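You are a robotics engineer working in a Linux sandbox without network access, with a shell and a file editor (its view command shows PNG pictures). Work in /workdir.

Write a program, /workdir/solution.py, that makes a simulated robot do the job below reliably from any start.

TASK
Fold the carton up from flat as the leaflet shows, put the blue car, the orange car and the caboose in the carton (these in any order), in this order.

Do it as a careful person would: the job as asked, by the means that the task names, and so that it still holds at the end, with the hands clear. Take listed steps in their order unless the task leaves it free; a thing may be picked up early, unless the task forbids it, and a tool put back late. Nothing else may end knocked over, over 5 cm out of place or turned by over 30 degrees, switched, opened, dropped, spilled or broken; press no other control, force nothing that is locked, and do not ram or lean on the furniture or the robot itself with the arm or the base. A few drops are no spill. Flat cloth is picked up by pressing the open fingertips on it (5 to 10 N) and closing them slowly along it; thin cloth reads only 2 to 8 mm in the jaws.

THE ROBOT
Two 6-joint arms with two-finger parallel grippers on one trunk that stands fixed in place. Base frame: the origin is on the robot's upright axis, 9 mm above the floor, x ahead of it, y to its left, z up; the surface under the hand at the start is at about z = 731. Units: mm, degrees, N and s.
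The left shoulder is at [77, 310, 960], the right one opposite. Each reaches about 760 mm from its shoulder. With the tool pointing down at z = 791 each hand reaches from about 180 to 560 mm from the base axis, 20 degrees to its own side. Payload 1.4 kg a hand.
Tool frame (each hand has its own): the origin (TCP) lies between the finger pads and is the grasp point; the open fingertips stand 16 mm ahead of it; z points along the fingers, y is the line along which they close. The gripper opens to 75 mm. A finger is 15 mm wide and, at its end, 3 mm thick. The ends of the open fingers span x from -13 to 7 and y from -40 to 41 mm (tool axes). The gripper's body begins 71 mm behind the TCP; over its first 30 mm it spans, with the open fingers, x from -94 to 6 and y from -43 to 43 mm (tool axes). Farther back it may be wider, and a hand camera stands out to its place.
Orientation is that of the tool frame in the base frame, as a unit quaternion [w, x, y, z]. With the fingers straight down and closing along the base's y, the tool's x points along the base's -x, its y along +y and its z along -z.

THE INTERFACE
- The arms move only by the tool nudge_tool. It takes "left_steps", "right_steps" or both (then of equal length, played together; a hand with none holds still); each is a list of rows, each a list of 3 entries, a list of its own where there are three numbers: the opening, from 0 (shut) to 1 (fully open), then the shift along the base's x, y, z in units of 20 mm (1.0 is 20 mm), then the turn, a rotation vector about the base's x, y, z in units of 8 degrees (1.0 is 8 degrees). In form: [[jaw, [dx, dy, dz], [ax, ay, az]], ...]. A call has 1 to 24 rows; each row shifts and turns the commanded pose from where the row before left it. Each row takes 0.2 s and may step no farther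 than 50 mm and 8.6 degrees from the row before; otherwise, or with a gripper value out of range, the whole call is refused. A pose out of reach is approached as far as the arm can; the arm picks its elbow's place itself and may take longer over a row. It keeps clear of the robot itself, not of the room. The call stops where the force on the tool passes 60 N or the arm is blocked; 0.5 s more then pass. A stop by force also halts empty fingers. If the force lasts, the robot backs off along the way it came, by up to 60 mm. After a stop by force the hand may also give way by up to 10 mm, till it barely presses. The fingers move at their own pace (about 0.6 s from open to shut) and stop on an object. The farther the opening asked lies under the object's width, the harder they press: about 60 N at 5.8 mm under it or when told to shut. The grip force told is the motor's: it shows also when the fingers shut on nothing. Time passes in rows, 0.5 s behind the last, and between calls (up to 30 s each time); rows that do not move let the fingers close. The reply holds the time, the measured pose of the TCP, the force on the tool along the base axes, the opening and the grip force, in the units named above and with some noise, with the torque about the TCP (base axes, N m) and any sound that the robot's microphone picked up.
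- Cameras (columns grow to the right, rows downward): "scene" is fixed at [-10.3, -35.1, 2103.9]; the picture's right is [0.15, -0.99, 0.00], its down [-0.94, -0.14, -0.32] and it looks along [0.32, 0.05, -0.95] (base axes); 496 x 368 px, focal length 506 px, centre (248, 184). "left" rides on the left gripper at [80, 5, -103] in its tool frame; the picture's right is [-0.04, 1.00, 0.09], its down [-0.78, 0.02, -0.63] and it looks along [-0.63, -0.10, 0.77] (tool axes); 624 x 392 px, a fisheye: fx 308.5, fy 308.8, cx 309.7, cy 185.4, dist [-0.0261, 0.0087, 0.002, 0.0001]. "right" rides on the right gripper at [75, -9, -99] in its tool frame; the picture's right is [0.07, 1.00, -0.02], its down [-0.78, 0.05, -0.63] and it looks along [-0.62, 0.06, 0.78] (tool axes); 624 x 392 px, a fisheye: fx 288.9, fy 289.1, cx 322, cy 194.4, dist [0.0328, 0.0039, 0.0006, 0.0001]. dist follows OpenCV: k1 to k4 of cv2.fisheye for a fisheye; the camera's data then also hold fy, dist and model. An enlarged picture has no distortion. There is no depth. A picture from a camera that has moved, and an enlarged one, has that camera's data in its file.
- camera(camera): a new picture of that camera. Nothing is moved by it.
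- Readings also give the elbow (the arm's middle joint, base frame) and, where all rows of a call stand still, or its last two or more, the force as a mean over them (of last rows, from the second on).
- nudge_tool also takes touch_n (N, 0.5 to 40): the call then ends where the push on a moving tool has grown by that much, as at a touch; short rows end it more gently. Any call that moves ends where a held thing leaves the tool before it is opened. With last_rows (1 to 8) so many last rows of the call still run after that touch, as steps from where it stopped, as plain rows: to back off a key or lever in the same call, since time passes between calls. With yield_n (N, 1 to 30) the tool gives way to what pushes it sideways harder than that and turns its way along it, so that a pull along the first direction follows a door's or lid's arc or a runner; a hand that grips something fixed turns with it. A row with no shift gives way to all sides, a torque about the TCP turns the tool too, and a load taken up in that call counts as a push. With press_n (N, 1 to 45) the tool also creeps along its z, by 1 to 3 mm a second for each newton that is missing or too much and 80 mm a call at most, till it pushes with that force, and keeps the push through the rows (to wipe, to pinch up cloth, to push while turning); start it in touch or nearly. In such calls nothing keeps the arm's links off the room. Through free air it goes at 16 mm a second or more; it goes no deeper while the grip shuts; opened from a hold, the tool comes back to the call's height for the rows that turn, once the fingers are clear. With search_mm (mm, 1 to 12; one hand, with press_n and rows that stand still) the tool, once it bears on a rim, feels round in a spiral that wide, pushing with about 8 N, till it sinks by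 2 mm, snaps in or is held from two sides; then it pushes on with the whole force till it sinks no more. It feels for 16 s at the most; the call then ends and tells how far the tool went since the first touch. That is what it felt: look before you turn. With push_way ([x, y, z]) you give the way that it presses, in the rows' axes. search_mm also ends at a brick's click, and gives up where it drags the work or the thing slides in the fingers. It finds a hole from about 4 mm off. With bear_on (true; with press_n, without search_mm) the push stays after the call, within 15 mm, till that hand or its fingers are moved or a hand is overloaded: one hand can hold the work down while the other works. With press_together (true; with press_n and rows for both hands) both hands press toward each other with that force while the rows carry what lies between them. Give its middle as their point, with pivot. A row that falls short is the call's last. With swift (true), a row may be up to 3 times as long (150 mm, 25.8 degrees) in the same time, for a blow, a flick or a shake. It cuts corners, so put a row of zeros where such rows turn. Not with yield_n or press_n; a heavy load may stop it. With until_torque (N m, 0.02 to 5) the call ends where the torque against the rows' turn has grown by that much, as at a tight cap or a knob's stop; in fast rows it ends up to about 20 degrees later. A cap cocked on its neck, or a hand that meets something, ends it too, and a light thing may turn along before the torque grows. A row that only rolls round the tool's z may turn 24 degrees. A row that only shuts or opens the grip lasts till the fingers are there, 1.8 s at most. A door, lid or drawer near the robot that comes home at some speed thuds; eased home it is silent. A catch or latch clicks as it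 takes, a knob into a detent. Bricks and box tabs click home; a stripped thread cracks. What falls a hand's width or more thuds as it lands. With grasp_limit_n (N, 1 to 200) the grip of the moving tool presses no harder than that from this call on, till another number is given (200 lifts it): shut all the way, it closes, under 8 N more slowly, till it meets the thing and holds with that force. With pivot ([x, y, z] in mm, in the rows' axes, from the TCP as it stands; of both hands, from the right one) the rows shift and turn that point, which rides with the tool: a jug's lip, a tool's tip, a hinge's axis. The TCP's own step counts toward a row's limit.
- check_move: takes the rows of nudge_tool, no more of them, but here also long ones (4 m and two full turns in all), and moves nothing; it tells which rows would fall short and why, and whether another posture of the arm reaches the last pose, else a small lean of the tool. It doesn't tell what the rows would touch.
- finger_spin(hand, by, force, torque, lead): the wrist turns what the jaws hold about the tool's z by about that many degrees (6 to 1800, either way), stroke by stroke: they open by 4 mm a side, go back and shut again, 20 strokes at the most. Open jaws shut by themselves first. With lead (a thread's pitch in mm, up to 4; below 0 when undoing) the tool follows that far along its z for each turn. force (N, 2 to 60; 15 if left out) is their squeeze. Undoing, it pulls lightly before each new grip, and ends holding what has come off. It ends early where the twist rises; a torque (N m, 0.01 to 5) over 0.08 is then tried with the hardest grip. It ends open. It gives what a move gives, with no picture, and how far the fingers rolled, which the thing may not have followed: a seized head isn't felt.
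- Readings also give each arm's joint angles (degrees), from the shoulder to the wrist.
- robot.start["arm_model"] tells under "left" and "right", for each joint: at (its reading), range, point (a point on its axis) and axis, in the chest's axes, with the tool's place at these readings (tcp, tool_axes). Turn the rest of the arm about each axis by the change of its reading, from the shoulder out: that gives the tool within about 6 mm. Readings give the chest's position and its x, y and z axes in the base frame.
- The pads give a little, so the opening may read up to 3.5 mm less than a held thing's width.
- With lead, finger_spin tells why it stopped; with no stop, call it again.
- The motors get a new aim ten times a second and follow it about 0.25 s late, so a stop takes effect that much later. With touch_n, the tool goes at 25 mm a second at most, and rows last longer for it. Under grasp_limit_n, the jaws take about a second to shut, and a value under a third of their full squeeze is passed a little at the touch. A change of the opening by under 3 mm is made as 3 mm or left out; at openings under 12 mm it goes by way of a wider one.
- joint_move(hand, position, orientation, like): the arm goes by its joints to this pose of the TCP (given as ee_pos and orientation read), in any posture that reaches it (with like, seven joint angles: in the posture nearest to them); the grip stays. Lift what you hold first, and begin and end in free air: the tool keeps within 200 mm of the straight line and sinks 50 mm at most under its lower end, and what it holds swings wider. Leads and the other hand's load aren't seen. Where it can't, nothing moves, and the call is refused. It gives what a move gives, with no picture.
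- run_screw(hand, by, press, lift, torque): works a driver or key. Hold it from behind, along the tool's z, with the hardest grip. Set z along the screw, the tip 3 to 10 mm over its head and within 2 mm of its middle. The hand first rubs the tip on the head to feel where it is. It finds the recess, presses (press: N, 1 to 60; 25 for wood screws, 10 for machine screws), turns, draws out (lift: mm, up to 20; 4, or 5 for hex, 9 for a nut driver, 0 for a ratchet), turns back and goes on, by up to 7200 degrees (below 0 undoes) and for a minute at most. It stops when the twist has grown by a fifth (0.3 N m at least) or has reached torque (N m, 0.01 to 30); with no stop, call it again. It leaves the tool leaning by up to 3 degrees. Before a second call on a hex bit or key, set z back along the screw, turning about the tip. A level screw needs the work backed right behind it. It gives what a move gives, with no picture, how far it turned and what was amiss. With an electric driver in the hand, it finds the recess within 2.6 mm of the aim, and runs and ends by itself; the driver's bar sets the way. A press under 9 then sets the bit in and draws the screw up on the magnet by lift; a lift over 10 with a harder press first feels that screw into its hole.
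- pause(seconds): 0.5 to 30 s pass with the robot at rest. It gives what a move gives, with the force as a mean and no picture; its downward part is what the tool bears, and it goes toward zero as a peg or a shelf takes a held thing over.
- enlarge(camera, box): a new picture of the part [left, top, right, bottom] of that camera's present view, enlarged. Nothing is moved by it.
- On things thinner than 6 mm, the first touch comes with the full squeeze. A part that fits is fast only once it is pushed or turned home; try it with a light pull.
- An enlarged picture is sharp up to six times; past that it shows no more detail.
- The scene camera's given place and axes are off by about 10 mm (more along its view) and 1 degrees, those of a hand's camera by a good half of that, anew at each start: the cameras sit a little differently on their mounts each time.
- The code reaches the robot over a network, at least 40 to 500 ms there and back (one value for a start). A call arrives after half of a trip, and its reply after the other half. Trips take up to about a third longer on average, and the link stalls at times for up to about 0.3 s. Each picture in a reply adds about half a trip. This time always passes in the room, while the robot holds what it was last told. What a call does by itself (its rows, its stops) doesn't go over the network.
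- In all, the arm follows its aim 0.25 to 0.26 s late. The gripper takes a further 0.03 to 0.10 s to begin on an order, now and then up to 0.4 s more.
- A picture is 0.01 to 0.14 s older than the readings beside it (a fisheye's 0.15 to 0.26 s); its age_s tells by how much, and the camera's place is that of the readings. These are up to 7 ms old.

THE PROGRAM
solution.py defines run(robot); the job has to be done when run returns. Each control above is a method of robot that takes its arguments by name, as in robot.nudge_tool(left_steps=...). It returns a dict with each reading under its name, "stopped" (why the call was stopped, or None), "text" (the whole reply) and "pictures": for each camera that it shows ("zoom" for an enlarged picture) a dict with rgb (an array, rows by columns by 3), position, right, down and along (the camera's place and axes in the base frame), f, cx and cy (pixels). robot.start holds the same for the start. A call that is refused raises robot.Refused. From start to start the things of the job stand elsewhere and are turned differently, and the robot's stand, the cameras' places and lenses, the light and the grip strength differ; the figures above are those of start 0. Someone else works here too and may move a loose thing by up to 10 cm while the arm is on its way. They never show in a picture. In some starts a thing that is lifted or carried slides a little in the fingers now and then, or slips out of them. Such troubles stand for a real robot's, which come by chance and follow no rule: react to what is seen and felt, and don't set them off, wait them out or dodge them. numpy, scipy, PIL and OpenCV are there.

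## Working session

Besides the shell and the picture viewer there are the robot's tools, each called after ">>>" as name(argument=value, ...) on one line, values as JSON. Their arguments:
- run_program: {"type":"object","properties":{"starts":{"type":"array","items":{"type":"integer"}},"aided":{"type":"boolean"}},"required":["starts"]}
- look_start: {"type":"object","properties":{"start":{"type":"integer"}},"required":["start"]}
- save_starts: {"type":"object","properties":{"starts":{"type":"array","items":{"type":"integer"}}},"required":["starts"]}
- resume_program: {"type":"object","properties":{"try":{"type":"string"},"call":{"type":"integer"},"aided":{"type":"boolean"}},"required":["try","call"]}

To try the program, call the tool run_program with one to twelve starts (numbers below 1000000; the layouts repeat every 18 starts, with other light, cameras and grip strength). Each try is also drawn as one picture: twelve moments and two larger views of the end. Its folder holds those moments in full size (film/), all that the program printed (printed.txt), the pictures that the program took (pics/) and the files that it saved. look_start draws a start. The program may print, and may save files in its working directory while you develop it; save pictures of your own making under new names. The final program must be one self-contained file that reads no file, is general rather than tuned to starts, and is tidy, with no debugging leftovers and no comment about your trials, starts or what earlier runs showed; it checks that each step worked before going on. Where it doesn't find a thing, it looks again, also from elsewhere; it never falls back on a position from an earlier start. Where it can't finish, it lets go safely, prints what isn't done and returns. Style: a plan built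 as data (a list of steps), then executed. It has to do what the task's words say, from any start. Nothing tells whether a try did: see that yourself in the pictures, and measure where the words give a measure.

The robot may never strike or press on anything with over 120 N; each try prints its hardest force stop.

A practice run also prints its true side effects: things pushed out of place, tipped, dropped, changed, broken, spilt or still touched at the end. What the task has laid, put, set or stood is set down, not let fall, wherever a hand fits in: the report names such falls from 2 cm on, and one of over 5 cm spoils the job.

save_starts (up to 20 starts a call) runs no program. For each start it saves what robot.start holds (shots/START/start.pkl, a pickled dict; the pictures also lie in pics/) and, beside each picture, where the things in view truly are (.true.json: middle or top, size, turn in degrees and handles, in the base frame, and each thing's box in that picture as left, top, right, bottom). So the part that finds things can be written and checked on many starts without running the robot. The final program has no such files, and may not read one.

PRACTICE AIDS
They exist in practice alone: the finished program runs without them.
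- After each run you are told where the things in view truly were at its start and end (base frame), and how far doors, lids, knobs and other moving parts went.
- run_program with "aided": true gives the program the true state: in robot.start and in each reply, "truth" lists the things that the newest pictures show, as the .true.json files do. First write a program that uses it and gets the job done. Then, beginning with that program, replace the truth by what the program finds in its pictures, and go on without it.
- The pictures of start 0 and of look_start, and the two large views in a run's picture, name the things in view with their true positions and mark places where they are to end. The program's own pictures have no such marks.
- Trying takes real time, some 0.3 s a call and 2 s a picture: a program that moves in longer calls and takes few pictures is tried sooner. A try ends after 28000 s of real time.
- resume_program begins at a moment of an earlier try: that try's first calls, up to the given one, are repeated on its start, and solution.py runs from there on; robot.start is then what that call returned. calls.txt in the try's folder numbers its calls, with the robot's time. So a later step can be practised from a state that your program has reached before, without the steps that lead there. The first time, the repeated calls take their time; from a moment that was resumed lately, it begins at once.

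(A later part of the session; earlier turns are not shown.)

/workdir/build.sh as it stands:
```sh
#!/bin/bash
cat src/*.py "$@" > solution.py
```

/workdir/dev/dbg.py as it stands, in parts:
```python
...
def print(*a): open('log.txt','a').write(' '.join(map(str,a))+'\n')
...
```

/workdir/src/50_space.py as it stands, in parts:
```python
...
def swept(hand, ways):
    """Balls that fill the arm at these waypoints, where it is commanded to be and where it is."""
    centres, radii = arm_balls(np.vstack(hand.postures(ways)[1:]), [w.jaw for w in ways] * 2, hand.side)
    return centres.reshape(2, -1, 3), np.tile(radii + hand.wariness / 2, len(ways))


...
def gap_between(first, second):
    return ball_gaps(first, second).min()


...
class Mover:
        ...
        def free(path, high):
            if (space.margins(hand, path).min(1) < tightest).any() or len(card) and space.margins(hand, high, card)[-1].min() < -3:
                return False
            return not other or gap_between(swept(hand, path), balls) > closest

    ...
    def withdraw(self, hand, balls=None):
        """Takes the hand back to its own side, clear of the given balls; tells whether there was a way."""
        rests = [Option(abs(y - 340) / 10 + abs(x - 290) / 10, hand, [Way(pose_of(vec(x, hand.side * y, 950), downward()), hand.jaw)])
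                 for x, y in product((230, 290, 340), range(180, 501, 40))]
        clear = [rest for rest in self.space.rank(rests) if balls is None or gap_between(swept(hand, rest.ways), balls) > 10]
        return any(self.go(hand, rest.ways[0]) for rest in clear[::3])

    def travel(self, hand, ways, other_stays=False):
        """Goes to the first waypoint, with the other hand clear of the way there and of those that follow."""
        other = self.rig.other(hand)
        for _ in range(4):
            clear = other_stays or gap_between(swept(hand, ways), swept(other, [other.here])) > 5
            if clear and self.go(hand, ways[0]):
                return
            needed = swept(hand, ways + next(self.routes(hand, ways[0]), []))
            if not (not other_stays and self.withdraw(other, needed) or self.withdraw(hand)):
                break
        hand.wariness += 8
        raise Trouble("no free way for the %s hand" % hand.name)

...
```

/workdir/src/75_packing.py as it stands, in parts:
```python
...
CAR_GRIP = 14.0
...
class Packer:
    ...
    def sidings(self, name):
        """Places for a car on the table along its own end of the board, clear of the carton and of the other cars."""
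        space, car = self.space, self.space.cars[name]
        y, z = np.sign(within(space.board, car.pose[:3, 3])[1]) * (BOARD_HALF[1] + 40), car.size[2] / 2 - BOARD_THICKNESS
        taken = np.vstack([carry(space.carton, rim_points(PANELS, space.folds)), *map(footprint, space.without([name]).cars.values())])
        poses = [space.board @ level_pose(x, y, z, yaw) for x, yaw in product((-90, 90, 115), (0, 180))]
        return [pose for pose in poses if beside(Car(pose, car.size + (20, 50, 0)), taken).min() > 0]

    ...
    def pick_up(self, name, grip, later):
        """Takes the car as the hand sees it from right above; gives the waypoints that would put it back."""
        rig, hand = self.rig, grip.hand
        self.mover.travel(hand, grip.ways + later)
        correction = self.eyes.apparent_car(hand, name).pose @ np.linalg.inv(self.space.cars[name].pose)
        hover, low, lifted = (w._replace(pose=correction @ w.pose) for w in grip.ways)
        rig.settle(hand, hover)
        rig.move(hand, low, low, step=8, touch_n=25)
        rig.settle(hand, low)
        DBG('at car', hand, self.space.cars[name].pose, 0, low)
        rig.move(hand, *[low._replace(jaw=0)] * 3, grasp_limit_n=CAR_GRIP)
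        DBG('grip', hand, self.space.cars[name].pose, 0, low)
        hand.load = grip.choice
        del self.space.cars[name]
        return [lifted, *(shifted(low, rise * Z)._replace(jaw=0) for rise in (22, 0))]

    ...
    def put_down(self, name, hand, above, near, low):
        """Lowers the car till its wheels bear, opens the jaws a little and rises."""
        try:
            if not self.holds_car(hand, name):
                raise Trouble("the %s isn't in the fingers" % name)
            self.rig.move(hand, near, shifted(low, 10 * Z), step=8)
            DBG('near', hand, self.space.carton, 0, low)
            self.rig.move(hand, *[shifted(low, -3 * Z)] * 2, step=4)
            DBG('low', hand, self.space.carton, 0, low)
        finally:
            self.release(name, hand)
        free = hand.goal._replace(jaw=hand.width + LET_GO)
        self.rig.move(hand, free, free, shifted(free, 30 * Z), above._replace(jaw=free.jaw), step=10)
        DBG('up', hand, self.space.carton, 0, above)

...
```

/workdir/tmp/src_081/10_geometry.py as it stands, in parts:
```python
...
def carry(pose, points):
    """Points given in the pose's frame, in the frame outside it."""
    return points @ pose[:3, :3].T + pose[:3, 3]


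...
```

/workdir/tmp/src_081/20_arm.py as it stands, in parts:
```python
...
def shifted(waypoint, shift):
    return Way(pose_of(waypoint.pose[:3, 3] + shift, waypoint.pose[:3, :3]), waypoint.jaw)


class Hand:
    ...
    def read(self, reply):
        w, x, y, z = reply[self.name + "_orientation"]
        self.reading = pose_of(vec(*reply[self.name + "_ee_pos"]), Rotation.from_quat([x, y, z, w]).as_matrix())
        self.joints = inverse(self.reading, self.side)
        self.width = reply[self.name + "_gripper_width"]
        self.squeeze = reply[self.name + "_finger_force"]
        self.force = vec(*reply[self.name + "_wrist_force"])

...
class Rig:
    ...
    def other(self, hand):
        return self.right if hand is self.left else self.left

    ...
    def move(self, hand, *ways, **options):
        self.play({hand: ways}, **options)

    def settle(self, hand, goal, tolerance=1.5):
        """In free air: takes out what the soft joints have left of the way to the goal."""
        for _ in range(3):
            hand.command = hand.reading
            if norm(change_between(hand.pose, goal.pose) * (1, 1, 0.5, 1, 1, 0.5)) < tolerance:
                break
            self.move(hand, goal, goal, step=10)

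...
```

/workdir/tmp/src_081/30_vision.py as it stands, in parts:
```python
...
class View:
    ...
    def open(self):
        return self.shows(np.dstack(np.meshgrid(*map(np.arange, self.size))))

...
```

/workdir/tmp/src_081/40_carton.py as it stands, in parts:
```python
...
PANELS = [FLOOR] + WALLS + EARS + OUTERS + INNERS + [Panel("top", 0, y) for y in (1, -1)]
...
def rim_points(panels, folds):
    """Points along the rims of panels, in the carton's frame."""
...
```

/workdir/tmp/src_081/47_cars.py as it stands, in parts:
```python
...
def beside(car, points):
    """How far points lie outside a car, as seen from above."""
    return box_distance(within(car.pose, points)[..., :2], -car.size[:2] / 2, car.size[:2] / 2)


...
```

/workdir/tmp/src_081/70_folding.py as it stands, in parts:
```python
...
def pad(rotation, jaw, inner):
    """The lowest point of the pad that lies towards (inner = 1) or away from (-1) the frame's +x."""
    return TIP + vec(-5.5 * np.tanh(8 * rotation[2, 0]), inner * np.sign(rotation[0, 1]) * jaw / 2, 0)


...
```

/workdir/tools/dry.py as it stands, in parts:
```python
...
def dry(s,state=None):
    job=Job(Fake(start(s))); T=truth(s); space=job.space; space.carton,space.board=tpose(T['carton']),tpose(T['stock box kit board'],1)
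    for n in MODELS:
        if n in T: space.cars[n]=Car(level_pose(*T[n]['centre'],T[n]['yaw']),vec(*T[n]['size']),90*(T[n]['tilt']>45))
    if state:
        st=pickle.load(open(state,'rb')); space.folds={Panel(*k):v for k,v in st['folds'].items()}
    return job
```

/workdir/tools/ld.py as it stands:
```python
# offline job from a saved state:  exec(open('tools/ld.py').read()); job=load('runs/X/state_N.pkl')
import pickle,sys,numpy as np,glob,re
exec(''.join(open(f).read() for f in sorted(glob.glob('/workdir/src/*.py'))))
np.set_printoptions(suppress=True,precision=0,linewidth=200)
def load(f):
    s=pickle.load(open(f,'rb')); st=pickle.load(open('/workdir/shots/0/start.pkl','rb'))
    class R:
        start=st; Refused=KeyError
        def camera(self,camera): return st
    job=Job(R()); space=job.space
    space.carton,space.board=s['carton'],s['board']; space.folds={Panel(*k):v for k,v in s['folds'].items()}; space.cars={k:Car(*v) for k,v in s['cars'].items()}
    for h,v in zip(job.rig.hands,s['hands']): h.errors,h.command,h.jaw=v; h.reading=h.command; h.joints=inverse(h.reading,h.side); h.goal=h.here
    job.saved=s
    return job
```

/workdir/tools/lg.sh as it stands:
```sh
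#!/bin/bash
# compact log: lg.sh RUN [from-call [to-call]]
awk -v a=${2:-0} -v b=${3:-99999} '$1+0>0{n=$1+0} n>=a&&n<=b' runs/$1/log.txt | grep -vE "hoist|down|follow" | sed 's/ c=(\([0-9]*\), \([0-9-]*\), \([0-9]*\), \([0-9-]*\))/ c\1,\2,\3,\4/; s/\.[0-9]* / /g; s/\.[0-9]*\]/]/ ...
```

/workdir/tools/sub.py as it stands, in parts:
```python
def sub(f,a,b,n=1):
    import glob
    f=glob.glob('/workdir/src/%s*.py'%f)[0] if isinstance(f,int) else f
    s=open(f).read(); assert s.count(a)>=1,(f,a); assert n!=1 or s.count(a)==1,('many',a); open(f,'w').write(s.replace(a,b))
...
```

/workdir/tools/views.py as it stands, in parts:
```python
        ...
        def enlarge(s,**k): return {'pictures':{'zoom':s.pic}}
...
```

```bash
cd /workdir && cat > dev/t9.py <<'E'
def run(robot):
    import cv2
    ims=[]
    def show(q):
        r=robot.camera(camera='left'); t=[t for t in r.get('truth',[]) if t['name']=='caboose']
        print(q['left_ee_pos'],q['left_gripper_width'],q['left_finger_force'],t); ims.append(r['pictures']['left']['rgb'][:,130:530])
    show(robot.start)
    j=41/75
    show(robot.nudge_tool(left_steps=[[j,[0,0,0],[0,0,0]]]*2+[[j,[0,0,.375],[0,0,0]]]*4))
    show(robot.nudge_tool(left_steps=[[j,[-.05,0,.48],[0,0,0]]]*6))
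    cv2.imwrite('o.png',np.hstack(ims)[...,::-1])
E
./build.sh dev/t9.py
```

```text
(no output)
```

>>> resume_program(try="082_start23", call=628, aided=true)

```text
start 23: the program ran to its end; ended at 1389 s after 5 calls; force stops 0; side effects: caboose is still touched; picture: runs/084_start23/film.png
truly, at the start (base frame, mm): carton middle [340.0, 102.0, 748.0], turned -78.0 degrees; blue car middle [335.0, -260.0, 771.0], turned -85.0 degrees; carton inside top [344.0, 103.0, 750.0], turned -78.0 degrees; orange car middle [496.0, -282.0, 769.0], turned 163.0 degrees; caboose middle [325.0, 433.0, 772.0], turned -107.0 degrees; stock box kit board middle [342.0, 100.0, 742.0], turned -79.0 degrees; carton front wall middle [230.0, 79.0, 748.0], turned to 0.0 degrees (shut 90.0, open 0.0); carton left outer wall middle [312.0, 241.0, 748.0], turned to 0.0 degrees (shut 90.0, open 0.0); carton right inner wall middle [382.0, -103.0, 748.0], turned to 0.0 degrees (shut 90.0, open 0.0); carton right wall top middle [375.0, -70.0, 748.0], turned to 0.0 degrees (shut 90.0, open 0.0); carton right front ear middle [261.0, -62.0, 748.0], turned to 0.0 degrees (shut 90.0, open 0.0); carton left front ear middle [203.0, 221.0, 748.0], turned to 0.0 degrees (shut 90.0, open 0.0); carton right outer wall middle [368.0, -37.0, 748.0], turned to 0.0 degrees (shut 90.0, open 0.0); carton left wall top middle [305.0, 274.0, 748.0], turned to 0.0 degrees (shut 90.0, open 0.0); carton back wall middle [450.0, 124.0, 748.0], turned to 0.0 degrees (shut 90.0, open 0.0); carton left back ear middle [420.0, 266.0, 748.0], turned to 0.0 degrees (shut 90.0, open 0.0)
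truly, at the end (base frame, mm): carton middle [359.0, 83.0, 748.0], turned -92.0 degrees; blue car middle [334.0, -260.0, 771.0], turned -85.0 degrees; carton inside top [363.0, 83.0, 750.0], turned -92.0 degrees; orange car middle [310.0, 99.0, 775.0], turned -91.0 degrees; caboose middle [408.0, 80.0, 860.0], turned 86.0 degrees; caboose first wheelset middle [407.0, 31.0, 842.0], turned to -1.1 degrees (shut 0.0, open 360.0); carton back wall middle [441.0, 80.0, 779.0], turned to 89.4 degrees (shut 90.0, open 0.0); carton right wall top middle [355.0, -24.0, 809.0], turned to 90.8 degrees (shut 90.0, open 0.0); carton left wall top middle [363.0, 191.0, 809.0], turned to 90.6 degrees (shut 90.0, open 0.0); stock box kit board middle [342.0, 101.0, 742.0], turned -79.0 degrees; carton right inner wall middle [356.0, -20.0, 779.0], turned to 88.5 degrees (shut 90.0, open 0.0); carton left inner wall middle [363.0, 187.0, 779.0], turned to 88.7 degrees (shut 90.0, open 0.0); carton right outer wall middle [355.0, -28.0, 779.0], turned to 89.5 degrees (shut 90.0, open 0.0); carton left outer wall middle [363.0, 194.0, 779.0], turned to 89.5 degrees (shut 90.0, open 0.0); carton front wall middle [278.0, 86.0, 779.0], turned to 89.4 degrees (shut 90.0, open 0.0); stock box leaflet middle [706.0, 19.0, 870.0], turned -80.0 degrees
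truly, parts that move: carton front wall turns from 90 (shut) to 0 (open) degrees: 0 at the start, 0 to 89.4 on the way, 89.4 at the end; carton left outer wall turns from 90 (shut) to 0 (open) degrees: 0 at the start, 0 to 89.5 on the way, 89.5 at the end; carton right inner wall turns from 90 (shut) to 0 (open) degrees: 0 at the start, 0 to 88.5 on the way, 88.5 at the end; carton right wall top turns from 90 (shut) to 0 (open) degrees: 0 at the start, 0 to 90.8 on the way, 90.8 at the end; carton right front ear turns from 90 (shut) to 0 (open) degrees: 0 at the start, 0 to 0 on the way, 0 at the end; carton left front ear turns from 90 (shut) to 0 (open) degrees: 0 at the start, 0 to 0 on the way, 0 at the end; carton right outer wall turns from 90 (shut) to 0 (open) degrees: 0 at the start, 0 to 89.5 on the way, 89.5 at the end; carton left wall top turns from 90 (shut) to 0 (open) degrees: 0 at the start, 0 to 90.6 on the way, 90.6 at the end
[408.4, 70.6, 793.3] 33.9 14.0 [{'name': 'caboose', 'centre': [409.0, 81.0, 779.0], 'size': [131.0, 35.0, 45.0], 'yaw': 88.0, 'tilt': 2, 'foot_top_z': [754.0, 805.0]}]
[408.3, 69.6, 818.1] 41.0 0.0 [{'name': 'caboose', 'centre': [412.0, 81.0, 802.0], 'size': [131.0, 35.0, 45.0], 'yaw': 87.0, 'tilt': 4, 'foot_top_z': [776.0, 828.0]}]
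[404.1, 68.4, 876.1] 41.0 0.1 [{'name': 'caboose', 'centre': [408.0, 80.0, 860.0], 'size': [131.0, 35.0, 45.0], 'yaw': 86.0, 'tilt': 4, 'foot_top_z': [834.0, 886.0]}]
```

View /workdir/runs/084_start23/o.png

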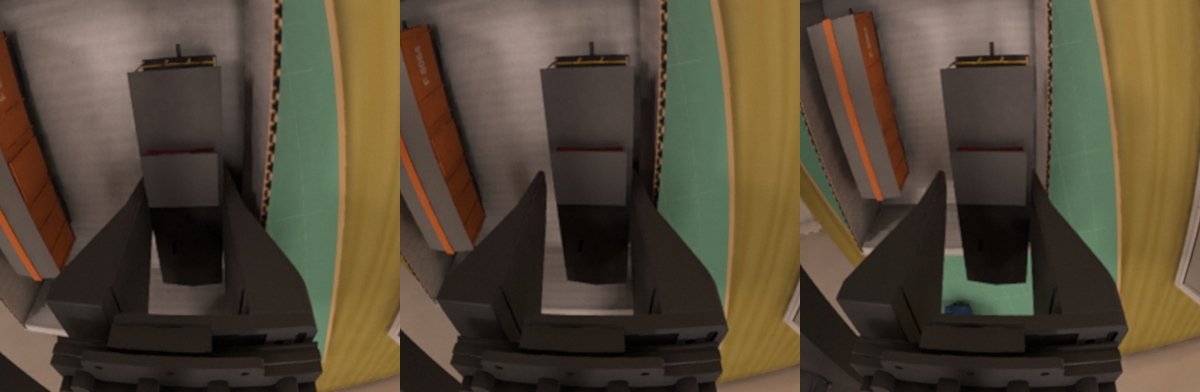

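```bash
cd /workdir && cat > dev/t9.py <<'E'
def run(robot):
    import cv2
    ims=[]
    def show(tag,*rows):
        q=robot.nudge_tool(left_steps=[[j/75,[v/20 for v in d],[v/8 for v in a]] for j,d,a in rows])
        r=robot.camera(camera='left'); t=[t for t in r.get('truth',[]) if t['name']=='caboose'][0]
        print(tag,q['left_ee_pos'],q['left_gripper_width'],q['left_wrist_force'],t['centre'],t['tilt']); ims.append(r['pictures']['left']['rgb'][:,130:530])
    O=(0,0,0)
    show('open',*[(41,O,O)]*2)
    show('down',*[(41,(0,0,-2.5),O)]*4)
    show('up',*[(41,(0,0,7),O)]*4)
    cv2.imwrite('o.png',np.hstack(ims)[...,::-1])
E
./build.sh dev/t9.py
```

```text
(no output)
```

>>> resume_program(try="082_start23", call=628, aided=true)

```text
start 23: the program ran to its end; ended at 1389 s after 6 calls; force stops 0; side effects: the hand isn't clear of caboose; picture: runs/085_start23/film.png
truly, at the start (base frame, mm): carton middle [340.0, 102.0, 748.0], turned -78.0 degrees; blue car middle [335.0, -260.0, 771.0], turned -85.0 degrees; carton inside top [344.0, 103.0, 750.0], turned -78.0 degrees; orange car middle [496.0, -282.0, 769.0], turned 163.0 degrees; caboose middle [325.0, 433.0, 772.0], turned -107.0 degrees; stock box kit board middle [342.0, 100.0, 742.0], turned -79.0 degrees; carton front wall middle [230.0, 79.0, 748.0], turned to 0.0 degrees (shut 90.0, open 0.0); carton left outer wall middle [312.0, 241.0, 748.0], turned to 0.0 degrees (shut 90.0, open 0.0); carton right inner wall middle [382.0, -103.0, 748.0], turned to 0.0 degrees (shut 90.0, open 0.0); carton right wall top middle [375.0, -70.0, 748.0], turned to 0.0 degrees (shut 90.0, open 0.0); carton right front ear middle [261.0, -62.0, 748.0], turned to 0.0 degrees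 (shut 90.0, open 0.0); carton left front ear middle [203.0, 221.0, 748.0], turned to 0.0 degrees (shut 90.0, open 0.0); carton right outer wall middle [368.0, -37.0, 748.0], turned to 0.0 degrees (shut 90.0, open 0.0); carton left wall top middle [305.0, 274.0, 748.0], turned to 0.0 degrees (shut 90.0, open 0.0); carton back wall middle [450.0, 124.0, 748.0], turned to 0.0 degrees (shut 90.0, open 0.0); carton left back ear middle [420.0, 266.0, 748.0], turned to 0.0 degrees (shut 90.0, open 0.0)
truly, at the end (base frame, mm): carton middle [360.0, 83.0, 748.0], turned -92.0 degrees; blue car middle [334.0, -260.0, 771.0], turned -85.0 degrees; carton inside top [364.0, 83.0, 750.0], turned -92.0 degrees; orange car middle [310.0, 99.0, 775.0], turned -91.0 degrees; caboose middle [409.0, 83.0, 775.0], turned 87.0 degrees; carton back wall middle [442.0, 80.0, 779.0], turned to 89.2 degrees (shut 90.0, open 0.0); stock box kit board middle [342.0, 101.0, 742.0], turned -79.0 degrees; carton left back ear middle [408.0, 189.0, 778.0], turned to 89.7 degrees (shut 90.0, open 0.0); carton right inner wall middle [356.0, -20.0, 779.0], turned to 88.5 degrees (shut 90.0, open 0.0); carton left inner wall middle [364.0, 187.0, 779.0], turned to 88.7 degrees (shut 90.0, open 0.0); carton right wall top middle [356.0, -24.0, 809.0], turned to 90.8 degrees (shut 90.0, open 0.0); carton left wall top middle [364.0, 191.0, 809.0], turned to 90.6 degrees (shut 90.0, open 0.0); carton right outer wall middle [356.0, -28.0, 779.0], turned to 89.5 degrees (shut 90.0, open 0.0); carton left outer wall middle [364.0, 194.0, 779.0], turned to 89.5 degrees (shut 90.0, open 0.0); carton front wall middle [278.0, 86.0, 779.0], turned to 89.4 degrees (shut 90.0, open 0.0); stock box leaflet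 middle [706.0, 19.0, 870.0], turned -80.0 degrees
truly, parts that move: carton front wall turns from 90 (shut) to 0 (open) degrees: 0 at the start, 0 to 89.4 on the way, 89.4 at the end; carton left outer wall turns from 90 (shut) to 0 (open) degrees: 0 at the start, 0 to 89.5 on the way, 89.5 at the end; carton right inner wall turns from 90 (shut) to 0 (open) degrees: 0 at the start, 0 to 88.5 on the way, 88.5 at the end; carton right wall top turns from 90 (shut) to 0 (open) degrees: 0 at the start, 0 to 90.8 on the way, 90.8 at the end; carton right front ear turns from 90 (shut) to 0 (open) degrees: 0 at the start, 0 to 0 on the way, 0 at the end; carton left front ear turns from 90 (shut) to 0 (open) degrees: 0 at the start, 0 to 0 on the way, 0 at the end; carton right outer wall turns from 90 (shut) to 0 (open) degrees: 0 at the start, 0 to 89.5 on the way, 89.5 at the end; carton left wall top turns from 90 (shut) to 0 (open) degrees: 0 at the start, 0 to 90.6 on the way, 90.6 at the end
open [407.2, 69.9, 792.9] 41.0 [-0.7, 0.4, 1.6] [412.0, 81.0, 778.0] 4
down [405.2, 71.7, 784.3] 41.0 [-0.9, 0.7, 5.1] [409.0, 83.0, 775.0] 0
up [409.4, 68.5, 805.2] 41.0 [0.3, -0.7, -3.8] [409.0, 83.0, 775.0] 0
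```

```bash
cd /workdir && cat > tmp/e.py <<'E'
exec(open('tools/sub.py').read())
sub(75,'rig.move(hand, *[low._replace(jaw=0)] * 3, grasp_limit_n=CAR_GRIP)','rig.move(hand, low, *[low._replace(jaw=0)] * 8, grasp_limit_n=CAR_GRIP)')
sub(75,'''"""Lowers the car till its wheels bear, opens the jaws a little and rises."""''','''"""Lowers the car till its wheels bear and opens the jaws a little; a dip frees a roof's edge that clings to a pad."""''')
sub(75,'''        self.rig.move(hand, free, free, shifted(free, 30 * Z), above._replace(jaw=free.jaw), step=10)''',
'''        self.rig.move(hand, *[shifted(free, rise * Z) for rise in (0, 0, -3, -6, -9, -9, 30)], above._replace(jaw=free.jaw), step=10)''')
sub(50,'swept(other, [other.here])) > 5','swept(other, [other.here])) > 20')
sub(50,'gap_between(swept(hand, rest.ways), balls) > 10]','gap_between(swept(hand, rest.ways), balls) > 25]')
E
grep -c "clings" src/75_packing.py || python3 tmp/e.py
tools/lg.sh 082_start21 300 328;  tools/lg.sh 082_start21 442 480; tools/lg.sh 082_start32 80 106; ls runs/082_start21/view_3[0-2]* runs/082_start21/view_4[4-7]* runs/082_start32/view_{08,09,10}* | sed 's/.*view_//' | tr '\n' ' '
```

```text
0
300 t641 r779 c127 LOOK 60 57 84 76 81 79 0 0 0 0 err 0 -1 0 0 0 0 0 0 1 1 | -2 0 0
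== outer 0 -1 11 sb0
304 hover l sh0 [-0 -1 0] [ 0 0 -0 ]
307 hold l [ 3 -2 -1] w9 g25 F [-4 0 21] H0 fw=91 c417,144,744,-87
311 hover r sh0 [-1 2 0] [ 0 -0 -0 ]
314 under r [-0 1 0] w75 g0 F [-6 -4 3] H-3 fw=76 c415,146,765,-87
318 w27 r [ 2 1 -5 ] w30 g0 F [ 1 1 -3] H22 riw=4 row=13 rwt=69 c415,147,744,-87
326 t703 r869 c139 LOOK 73 57 84 76 81 79 13 0 0 73 err 0 0 0 0 0 0 2 0 1 1 | -2 1 1
== outer 0 1 82 sb0
442 t971 r1221 c186 LOOK 88 90 90 90 81 79 8 90 179 72 err 0 1 0 0 0 0 1 0 0 2 | 0 1 0
== inner 0 -1 5 sb0
446 hover l sh0 [0 1 0] [-0 0 0]
449 hold l [-1 -0 -2] w6 g0 F [-1 0 24] H-2 c448,101,744,-95
453 hover r sh0 [0 0 1] [-0 -0 0]
457 under r [-1 2 3] w75 g0 F [-6 -5 3] H-5 fw=86 rbe=74 rfe=71 row=0 rwt=85 c440,108,773,-96
459 w7 r [ 3 -37 -25] w75 g1 F [ 10 -10 -3] H27 fw=85 lwt=93 rbe=76 rfe=73 row=22 rwt=70 c446,103,749,-96
460 w4 r [ 8 -33 -5 ] w44 g17 F [ -4 -18 0] H24 liw=90 lwt=89 rfe=74 row=25 rwt=80 c449,107,747,-94
462 w24 r [ 5 -21 2 ] w40 g49 F [ 9 -1 6] H21 fw=82 lfe=89 liw=99 low=89 lwt=52 rbe=78 row=32 rwt=98 c448,111,744,-95
463 w12 r [ 4 -21 2] w40 g48 F [ 9 -1 5] H20 lfe=90 liw=100 lwt=50 rwt=97
464 w15 r [ 5 -21 1] w40 g47 F [11 0 4] H20 rfe=73 row=30 rwt=100 c449,112,744,-95
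465 w12 r [ 5 -20 1] w40 g47 F [11 0 2] H22 liw=101 row=29 rwt=99 c449,113,744,-95
466 w18 r [ 6 -21 -0] w39 g44 F [10 1 1] H22 liw=100 lwt=51 rbe=76 rfe=71 row=27 rwt=102 c450,114,744,-95
467 seat r [ -22 -137 5] w38 g53 F [ 2 -4 33] H21 lfe=89 rbe=75 rfe=70 row=26
468 rock r [ -21 -138 4] w38 g49 F [-2 -6 31] H22 fw=83 rbe=73 row=25 rwt=101
469 off r [ -19 -128 68] w32 g45 F [ 5 -2 -21] H35 liw=96 low=88 lwt=52 rbe=64 rfe=64 riw=2 row=19 rwt=94 c450,116,766,-95
 ! 472 stopped in row 1 (right hand): the held thing left the tool; the commanded pose is now the measured one
478 match 4 sh0.86
478 t1055 r1423 c236 LOOK 73 73 84 76 62 63 13 51 98 71 err 0 -1 -1 0 0 -1 2 0 -1 -1 | 0 2 0
== inner 0 1 0 sb0
87 found bl[13 0 -1 y0 r0 L+0] or[-1 -1 -1 y0 r0 L+0] ca[-3 -1 -2 y0 r0 L-6]
== wall -1 0 14 sb0
91 hover l sh0 [-3 3 -3 ] [0 0 0 ]
95 close l [-143 2 -5] w69 g13 F [-4 1 35] H2 c480,43,748,-100
96 tilt l [-128 0 29] w66 g10 F [-6 -2 35] H3 fw=38 lfe=-1 c480,42,748,-100
97 rel l [-131 -4 74] w75 g0 F [ 1 1 -3] H2 fw=14
104 t169 r180 c37 LOOK 14 0 -1 0 0 0 0 0 0 0 err 0 0 1 1 0 1 -1 0 1 2 | 1 0 0
! off ca(-3 35 7 y-4 r0 L-6)
== wall -1 0 15 sb0
300.pkl 304.pkl 311.pkl 324.pkl 326.pkl 440.pkl 442.pkl 446.pkl 453.pkl 476.pkl 478.pkl 083.pkl 087.pkl 091.pkl 102.pkl 104.pkl 
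```

```bash
cd /workdir && grep -c clings src/75_packing.py; cat > tmp/q.py <<'E'
exec(open('tools/ld.py').read())
for f in sorted(glob.glob('runs/082_start32/view_*.pkl')):
    v=pickle.load(open(f,'rb'))
    if 55<v['n']<106: print(v['n'],v['cam'],v['hands'][0][1][:3,3],v['hands'][1][1][:3,3],v['T']['caboose']['centre'],v['T']['caboose']['tilt'])
print(v['board'][:3,3])
E
python3 tmp/q.py; sed -n '60,104p' runs/082_start32/calls.txt | awk '{printf "%s:%s:%s ",$1,$2,substr($4,1,2)}'; ls runs/082_start32/film | head -4
```

```text
1
58 right [516. 411. 917.] [ 492. -244.  964.] [387.0, 307.0, 774.0] 0
63 right [516. 411. 917.] [ 470. -275. 1014.] [387.0, 307.0, 774.0] 0
67 left [ 487.  171. 1017.] [ 470. -275. 1014.] [387.0, 307.0, 774.0] 0
71 left [402. 222. 992.] [ 470. -275. 1014.] [387.0, 307.0, 774.0] 0
75 right [402. 222. 992.] [ 514. -164.  952.] [387.0, 307.0, 774.0] 0
79 right [402. 222. 992.] [ 470. -156.  996.] [387.0, 307.0, 774.0] 0
83 left [304. 432. 963.] [ 470. -156.  996.] [387.0, 307.0, 774.0] 0
87 left [316. 306. 983.] [ 470. -156.  996.] [387.0, 307.0, 774.0] 0
91 left [362.  68. 793.] [ 470. -156.  996.] [387.0, 307.0, 774.0] 0
102 left [438. 183. 943.] [444. -79. 919.] [352.0, 309.0, 765.0] 88
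104 right [438. 183. 943.] [444. -79. 919.] [352.0, 309.0, 765.0] 88
[480.  36. 742.]
60:84.7:nu 61:85.7:nu 62:87.0:nu 63:87.1:ca 64:94.2:ch 65:97.2:nu 66:98.5:nu 67:98.6:ca 68:98.9:ch 69:100.7:nu 70:102.0:nu 71:102.1:ca 72:105.0:ch 73:107.3:nu 74:108.5:nu 75:108.7:ca 76:108.9:ch 77:110.2:nu 78:111.5:nu 79:111.6:ca 80:115.7:ch 81:119.2:nu 82:120.4:nu 83:120.6:ca 84:120.8:ch 85:123.0:nu 86:124.3:nu 87:124.5:ca 88:138.9:ch 89:142.0:nu 90:143.3:nu 91:143.4:ca 92:144.7:nu 93:146.6:nu 94:148.2:nu 95:155.1:nu 96:157.9:nu 97:159.7:nu 98:160.1:ch 99:164.9:nu 100:165.2:ch 101:167.1:nu 102:167.2:ca 103:168.6:nu 104:168.7:ca 00_0s.png
01_29s.png
02_73s.png
03_116s.png
```

```bash
cd /workdir && cat > dev/t9.py <<'E'
def run(robot):
    import cv2
    r=robot.enlarge(camera='scene',box=[60,90,330,290]); cv2.imwrite('o.png',r['pictures']['zoom']['rgb'][...,::-1])
    print([t for t in r.get('truth',[]) if t['name']=='caboose'])
E
./build.sh dev/t9.py
```

```text
(no output)
```

>>> resume_program(try="082_start32", call=91, aided=true)

```text
start 32: the program ran to its end; ended at 144 s after 1 calls; force stops 0; side effects: none; picture: runs/086_start32/film.png
truly, at the start (base frame, mm): carton middle [480.0, 43.0, 748.0], turned -100.0 degrees; blue car middle [553.0, -226.0, 771.0], turned 177.0 degrees; carton inside top [484.0, 42.0, 750.0], turned -100.0 degrees; orange car middle [507.0, -318.0, 772.0], turned 153.0 degrees; caboose middle [387.0, 307.0, 774.0], turned -97.0 degrees; carton front wall middle [370.0, 62.0, 748.0], turned to 0.0 degrees (shut 90.0, open 0.0); carton right front ear middle [346.0, -81.0, 748.0], turned to 0.0 degrees (shut 90.0, open 0.0); carton left front ear middle [396.0, 204.0, 748.0], turned to 0.0 degrees (shut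 90.0, open 0.0); caboose fourth wheelset middle [380.0, 256.0, 752.0], turned to -0.0 degrees (shut 0.0, open 360.0); stock box kit board middle [481.0, 47.0, 742.0], turned -84.0 degrees; carton right outer wall middle [456.0, -97.0, 748.0], turned to 0.0 degrees (shut 90.0, open 0.0); carton left outer wall middle [505.0, 182.0, 748.0], turned to 0.0 degrees (shut 90.0, open 0.0); carton right wall top middle [450.0, -130.0, 748.0], turned to 0.0 degrees (shut 90.0, open 0.0); carton left wall top middle [511.0, 215.0, 748.0], turned to 0.0 degrees (shut 90.0, open 0.0); carton right inner wall middle [444.0, -163.0, 748.0], turned to 0.0 degrees (shut 90.0, open 0.0); carton left inner wall middle [516.0, 248.0, 748.0], turned to 0.0 degrees (shut 90.0, open 0.0)
truly, at the end (base frame, mm): carton middle [480.0, 43.0, 748.0], turned -100.0 degrees; blue car middle [553.0, -226.0, 771.0], turned 177.0 degrees; carton inside top [484.0, 42.0, 750.0], turned -100.0 degrees; orange car middle [507.0, -318.0, 772.0], turned 153.0 degrees; caboose middle [387.0, 307.0, 774.0], turned -97.0 degrees; carton front wall middle [370.0, 62.0, 748.0], turned to 0.0 degrees (shut 90.0, open 0.0); stock box kit board middle [481.0, 47.0, 742.0], turned -84.0 degrees; carton left front ear middle [396.0, 204.0, 748.0], turned to 0.0 degrees (shut 90.0, open 0.0); carton right front ear middle [346.0, -81.0, 748.0], turned to 0.0 degrees (shut 90.0, open 0.0); carton left outer wall middle [505.0, 182.0, 748.0], turned to 0.0 degrees (shut 90.0, open 0.0); carton right outer wall middle [456.0, -97.0, 748.0], turned to 0.0 degrees (shut 90.0, open 0.0); carton left wall top middle [511.0, 215.0, 748.0], turned to 0.0 degrees (shut 90.0, open 0.0); carton right wall top middle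 [450.0, -130.0, 748.0], turned to 0.0 degrees (shut 90.0, open 0.0); carton back wall middle [591.0, 23.0, 748.0], turned to 0.0 degrees (shut 90.0, open 0.0); carton left inner wall middle [516.0, 248.0, 748.0], turned to 0.0 degrees (shut 90.0, open 0.0); carton right inner wall middle [444.0, -163.0, 748.0], turned to 0.0 degrees (shut 90.0, open 0.0)
truly, parts that move: carton front wall turns from 90 (shut) to 0 (open) degrees: 0 at the start, 0 to 0 on the way, 0 at the end; carton right front ear turns from 90 (shut) to 0 (open) degrees: 0 at the start, 0 to 0 on the way, 0 at the end; carton left front ear turns from 90 (shut) to 0 (open) degrees: 0 at the start, 0 to 0 on the way, 0 at the end; caboose fourth wheelset turns from 0 (shut) to 360 (open) degrees: -0 at the start, -0 to -0 on the way, -0 at the end; carton right outer wall turns from 90 (shut) to 0 (open) degrees: 0 at the start, 0 to 0 on the way, 0 at the end; carton left outer wall turns from 90 (shut) to 0 (open) degrees: 0 at the start, 0 to 0 on the way, 0 at the end; carton right wall top turns from 90 (shut) to 0 (open) degrees: 0 at the start, 0 to 0 on the way, 0 at the end; carton left wall top turns from 90 (shut) to 0 (open) degrees: 0 at the start, 0 to 0 on the way, 0 at the end
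[{'name': 'caboose', 'centre': [387.0, 307.0, 774.0], 'size': [141.0, 37.0, 49.0], 'yaw': -97.0, 'tilt': 0, 'foot_top_z': [749.0, 798.0]}]
```

>>> resume_program(try="082_start32", call=97, aided=true)

```text
start 32: the program ran to its end; ended at 160 s after 1 calls; force stops 0; side effects: none; picture: runs/087_start32/film.png
truly, at the start (base frame, mm): carton middle [480.0, 43.0, 748.0], turned -100.0 degrees; blue car middle [553.0, -226.0, 771.0], turned 177.0 degrees; carton inside top [484.0, 42.0, 750.0], turned -100.0 degrees; orange car middle [507.0, -318.0, 772.0], turned 153.0 degrees; caboose middle [387.0, 307.0, 774.0], turned -97.0 degrees; carton front wall middle [370.0, 62.0, 748.0], turned to 0.0 degrees (shut 90.0, open 0.0); carton right front ear middle [346.0, -81.0, 748.0], turned to 0.0 degrees (shut 90.0, open 0.0); carton left front ear middle [396.0, 204.0, 748.0], turned to 0.0 degrees (shut 90.0, open 0.0); caboose fourth wheelset middle [380.0, 256.0, 752.0], turned to -0.0 degrees (shut 0.0, open 360.0); stock box kit board middle [481.0, 47.0, 742.0], turned -84.0 degrees; carton right outer wall middle [456.0, -97.0, 748.0], turned to 0.0 degrees (shut 90.0, open 0.0); carton left outer wall middle [505.0, 182.0, 748.0], turned to 0.0 degrees (shut 90.0, open 0.0); carton right wall top middle [450.0, -130.0, 748.0], turned to 0.0 degrees (shut 90.0, open 0.0); carton left wall top middle [511.0, 215.0, 748.0], turned to 0.0 degrees (shut 90.0, open 0.0); carton right inner wall middle [444.0, -163.0, 748.0], turned to 0.0 degrees (shut 90.0, open 0.0); carton left inner wall middle [516.0, 248.0, 748.0], turned to 0.0 degrees (shut 90.0, open 0.0)
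truly, at the end (base frame, mm): carton middle [480.0, 42.0, 748.0], turned -100.0 degrees; blue car middle [553.0, -226.0, 771.0], turned 177.0 degrees; carton inside top [484.0, 42.0, 750.0], turned -100.0 degrees; orange car middle [507.0, -318.0, 772.0], turned 153.0 degrees; caboose middle [352.0, 309.0, 765.0], turned -93.0 degrees; carton front wall middle [371.0, 62.0, 756.0], turned to 14.3 degrees (shut 90.0, open 0.0); stock box kit board middle [482.0, 46.0, 742.0], turned -84.0 degrees; carton right front ear middle [347.0, -81.0, 756.0], turned to 0.0 degrees (shut 90.0, open 0.0); carton left front ear middle [397.0, 204.0, 755.0], turned to -0.7 degrees (shut 90.0, open 0.0); carton right outer wall middle [456.0, -97.0, 748.0], turned to 0.0 degrees (shut 90.0, open 0.0); carton left outer wall middle [505.0, 182.0, 748.0], turned to 0.0 degrees (shut 90.0, open 0.0); caboose fourth wheelset middle [371.0, 257.0, 764.0], turned to 0.3 degrees (shut 0.0, open 360.0); carton right wall top middle [450.0, -130.0, 748.0], turned to -0.0 degrees (shut 90.0, open 0.0); carton left wall top middle [511.0, 215.0, 748.0], turned to -0.0 degrees (shut 90.0, open 0.0); carton back wall middle [591.0, 23.0, 748.0], turned to -0.0 degrees (shut 90.0, open 0.0); caboose third wheelset middle [372.0, 277.0, 764.0], turned to 0.3 degrees (shut 0.0, open 360.0)
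truly, parts that move: carton front wall turns from 90 (shut) to 0 (open) degrees: 0 at the start, 0 to 37.5 on the way, 14.3 at the end; carton right front ear turns from 90 (shut) to 0 (open) degrees: 0 at the start, 0 to 0 on the way, 0 at the end; carton left front ear turns from 90 (shut) to 0 (open) degrees: 0 at the start, -1.4 to 0 on the way, -0.7 at the end; caboose fourth wheelset turns from 0 (shut) to 360 (open) degrees: -0 at the start, -0 to 0.3 on the way, 0.3 at the end; carton right outer wall turns from 90 (shut) to 0 (open) degrees: 0 at the start, 0 to 0 on the way, 0 at the end; carton left outer wall turns from 90 (shut) to 0 (open) degrees: 0 at the start, 0 to 0 on the way, 0 at the end; carton right wall top turns from 90 (shut) to 0 (open) degrees: 0 at the start, 0 to 0 on the way, -0 at the end; carton left wall top turns from 90 (shut) to 0 (open) degrees: 0 at the start, 0 to 0 on the way, -0 at the end
[{'name': 'caboose', 'centre': [352.0, 309.0, 765.0], 'size': [141.0, 37.0, 49.0], 'yaw': -93.0, 'tilt': 88, 'foot_top_z': [745.0, 784.0]}]
```

```bash
cd /workdir && cat tools/dry.py | head -40 | cut -c1-220; cat > tmp/q.py <<'E'
exec(open('tools/dry.py').read())
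for s in range(18):
    job=dry(s,None); sp=job.space; rim=carry(sp.carton,rim_points(PANELS,sp.folds))
    print(s,{n[:2]:(round(beside(c,rim).min()),len(job.packer.sidings(n))) for n,c in sp.cars.items()})
E
python3 tmp/q.py; grep -n -A12 "^def rim_points" src/40_carton.py; grep -n -A5 "^def box_distance" src/10_geometry.py
```

```text
# planner without the simulator: hands go exactly where they are told
import glob
exec(open('tools/env.py').read())
def DBG(*a): pass
def SPLIT(w,n=0): return [(0,len(w))]
LOG=[]; G={}
def I(v): return ' '.join('%d'%round(x) for x in v)
def DBG5(job,part,efforts): LOG.append((part[:2] if isinstance(part,str) else part.kind[0]+''.join('-0+'[k+1] for k in part[1:]))+' %.0f'%efforts[part])
def _play(self,paths,*a,**k):
    for h,w in paths.items():
        h.joints=h.solve([w[-1]])[0][0]; h.reading=h.command=forward(h.joints,h.side)[0]; h.jaw=w[-1].jaw; h.goal=w[-1]
        h.width=36 if k.get('grasp_limit_n')==CAR_GRIP or h.load else max(h.jaw,h.jaw+15 if h.jaw==47 else 0)
    self.clicks+=2*(k.get('grasp_limit_n')==50)
Rig.play=_play; Rig.allows=lambda *a:True
Eyes.apparent_carton=lambda s,h,held:s.space.carton
Eyes.apparent_car=lambda s,h,n:s.space.cars[n]
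Eyes.locate_car=Eyes.look_over=lambda *a:None
_sc=Folder.shift_carton
def sc(s,h): _sc(s,h); c=s.space.carton; LOG.append('MOVED %d %d %d'%(*c[:2,3],yaw_of(c)))
Folder.shift_carton=sc
def dry(s,state=None):
    job=Job(Fake(start(s))); T=truth(s); space=job.space; space.carton,space.board=tpose(T['carton']),tpose(T['stock box kit board'],1)
    for n in MODELS:
        if n in T: space.cars[n]=Car(level_pose(*T[n]['centre'],T[n]['yaw']),vec(*T[n]['size']),90*(T[n]['tilt']>45))
    if state:
        st=pickle.load(open(state,'rb')); space.folds={Panel(*k):v for k,v in st['folds'].items()}
    return job
0 {'bl': (114, 4), 'or': (96, 2), 'ca': (42, 6)}
1 {'bl': (-9, 2), 'or': (90, 6), 'ca': (85, 6)}
2 {'bl': (0, 2), 'or': (103, 6), 'ca': (20, 6)}
3 {'bl': (5, 0), 'or': (156, 6), 'ca': (39, 6)}
4 {'bl': (-6, 4), 'or': (121, 6), 'ca': (38, 6)}
5 {'bl': (40, 2), 'or': (119, 4), 'ca': (24, 6)}
6 {'bl': (14, 2), 'or': (101, 6), 'ca': (38, 6)}
7 {'bl': (28, 4), 'or': (10, 6), 'ca': (34, 6)}
8 {'bl': (36, 0), 'or': (113, 6), 'ca': (19, 6)}
9 {'bl': (33, 4), 'or': (119, 6), 'ca': (119, 6)}
10 {'bl': (9, 2), 'or': (84, 6), 'ca': (33, 6)}
11 {'bl': (30, 2), 'or': (117, 6), 'ca': (42, 6)}
12 {'bl': (10, 0), 'or': (99, 6), 'ca': (20, 6)}
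13 {'bl': (6, 6), 'or': (88, 6), 'ca': (31, 6)}
14 {'bl': (3, 2), 'or': (75, 6), 'ca': (-6, 6)}
15 {'bl': (23, 4), 'or': (122, 6), 'ca': (-5, 6)}
16 {'bl': (2, 4), 'or': (70, 6), 'ca': (11, 6)}
17 {'bl': (31, 6), 'or': (84, 6), 'ca': (-8, 6)}
96:def rim_points(panels, folds):
97-    """Points along the rims of panels, in the carton's frame."""
98-    rims = []
99-    for panel in panels:
100-        corners = carry(panel_pose(panel, folds), flat_corners(panel))
101-        rims += [along(start, end, 9) for start, end in zip(corners, corners[1:])]
102-    return np.vstack(rims)
103-
104-
105-def with_ears(wall):
106-    return [wall] + [ear for ear in EARS if ear.x == wall.x]
107-
108-
103:def box_distance(points, low, high):
104-    """Signed distance of points from a box that lies along the axes."""
105-    beyond = np.maximum(np.subtract(low, points), points - high)
106-    return norm(np.maximum(beyond, 0)) + np.minimum(beyond.max(-1), 0)
107-
108-
```

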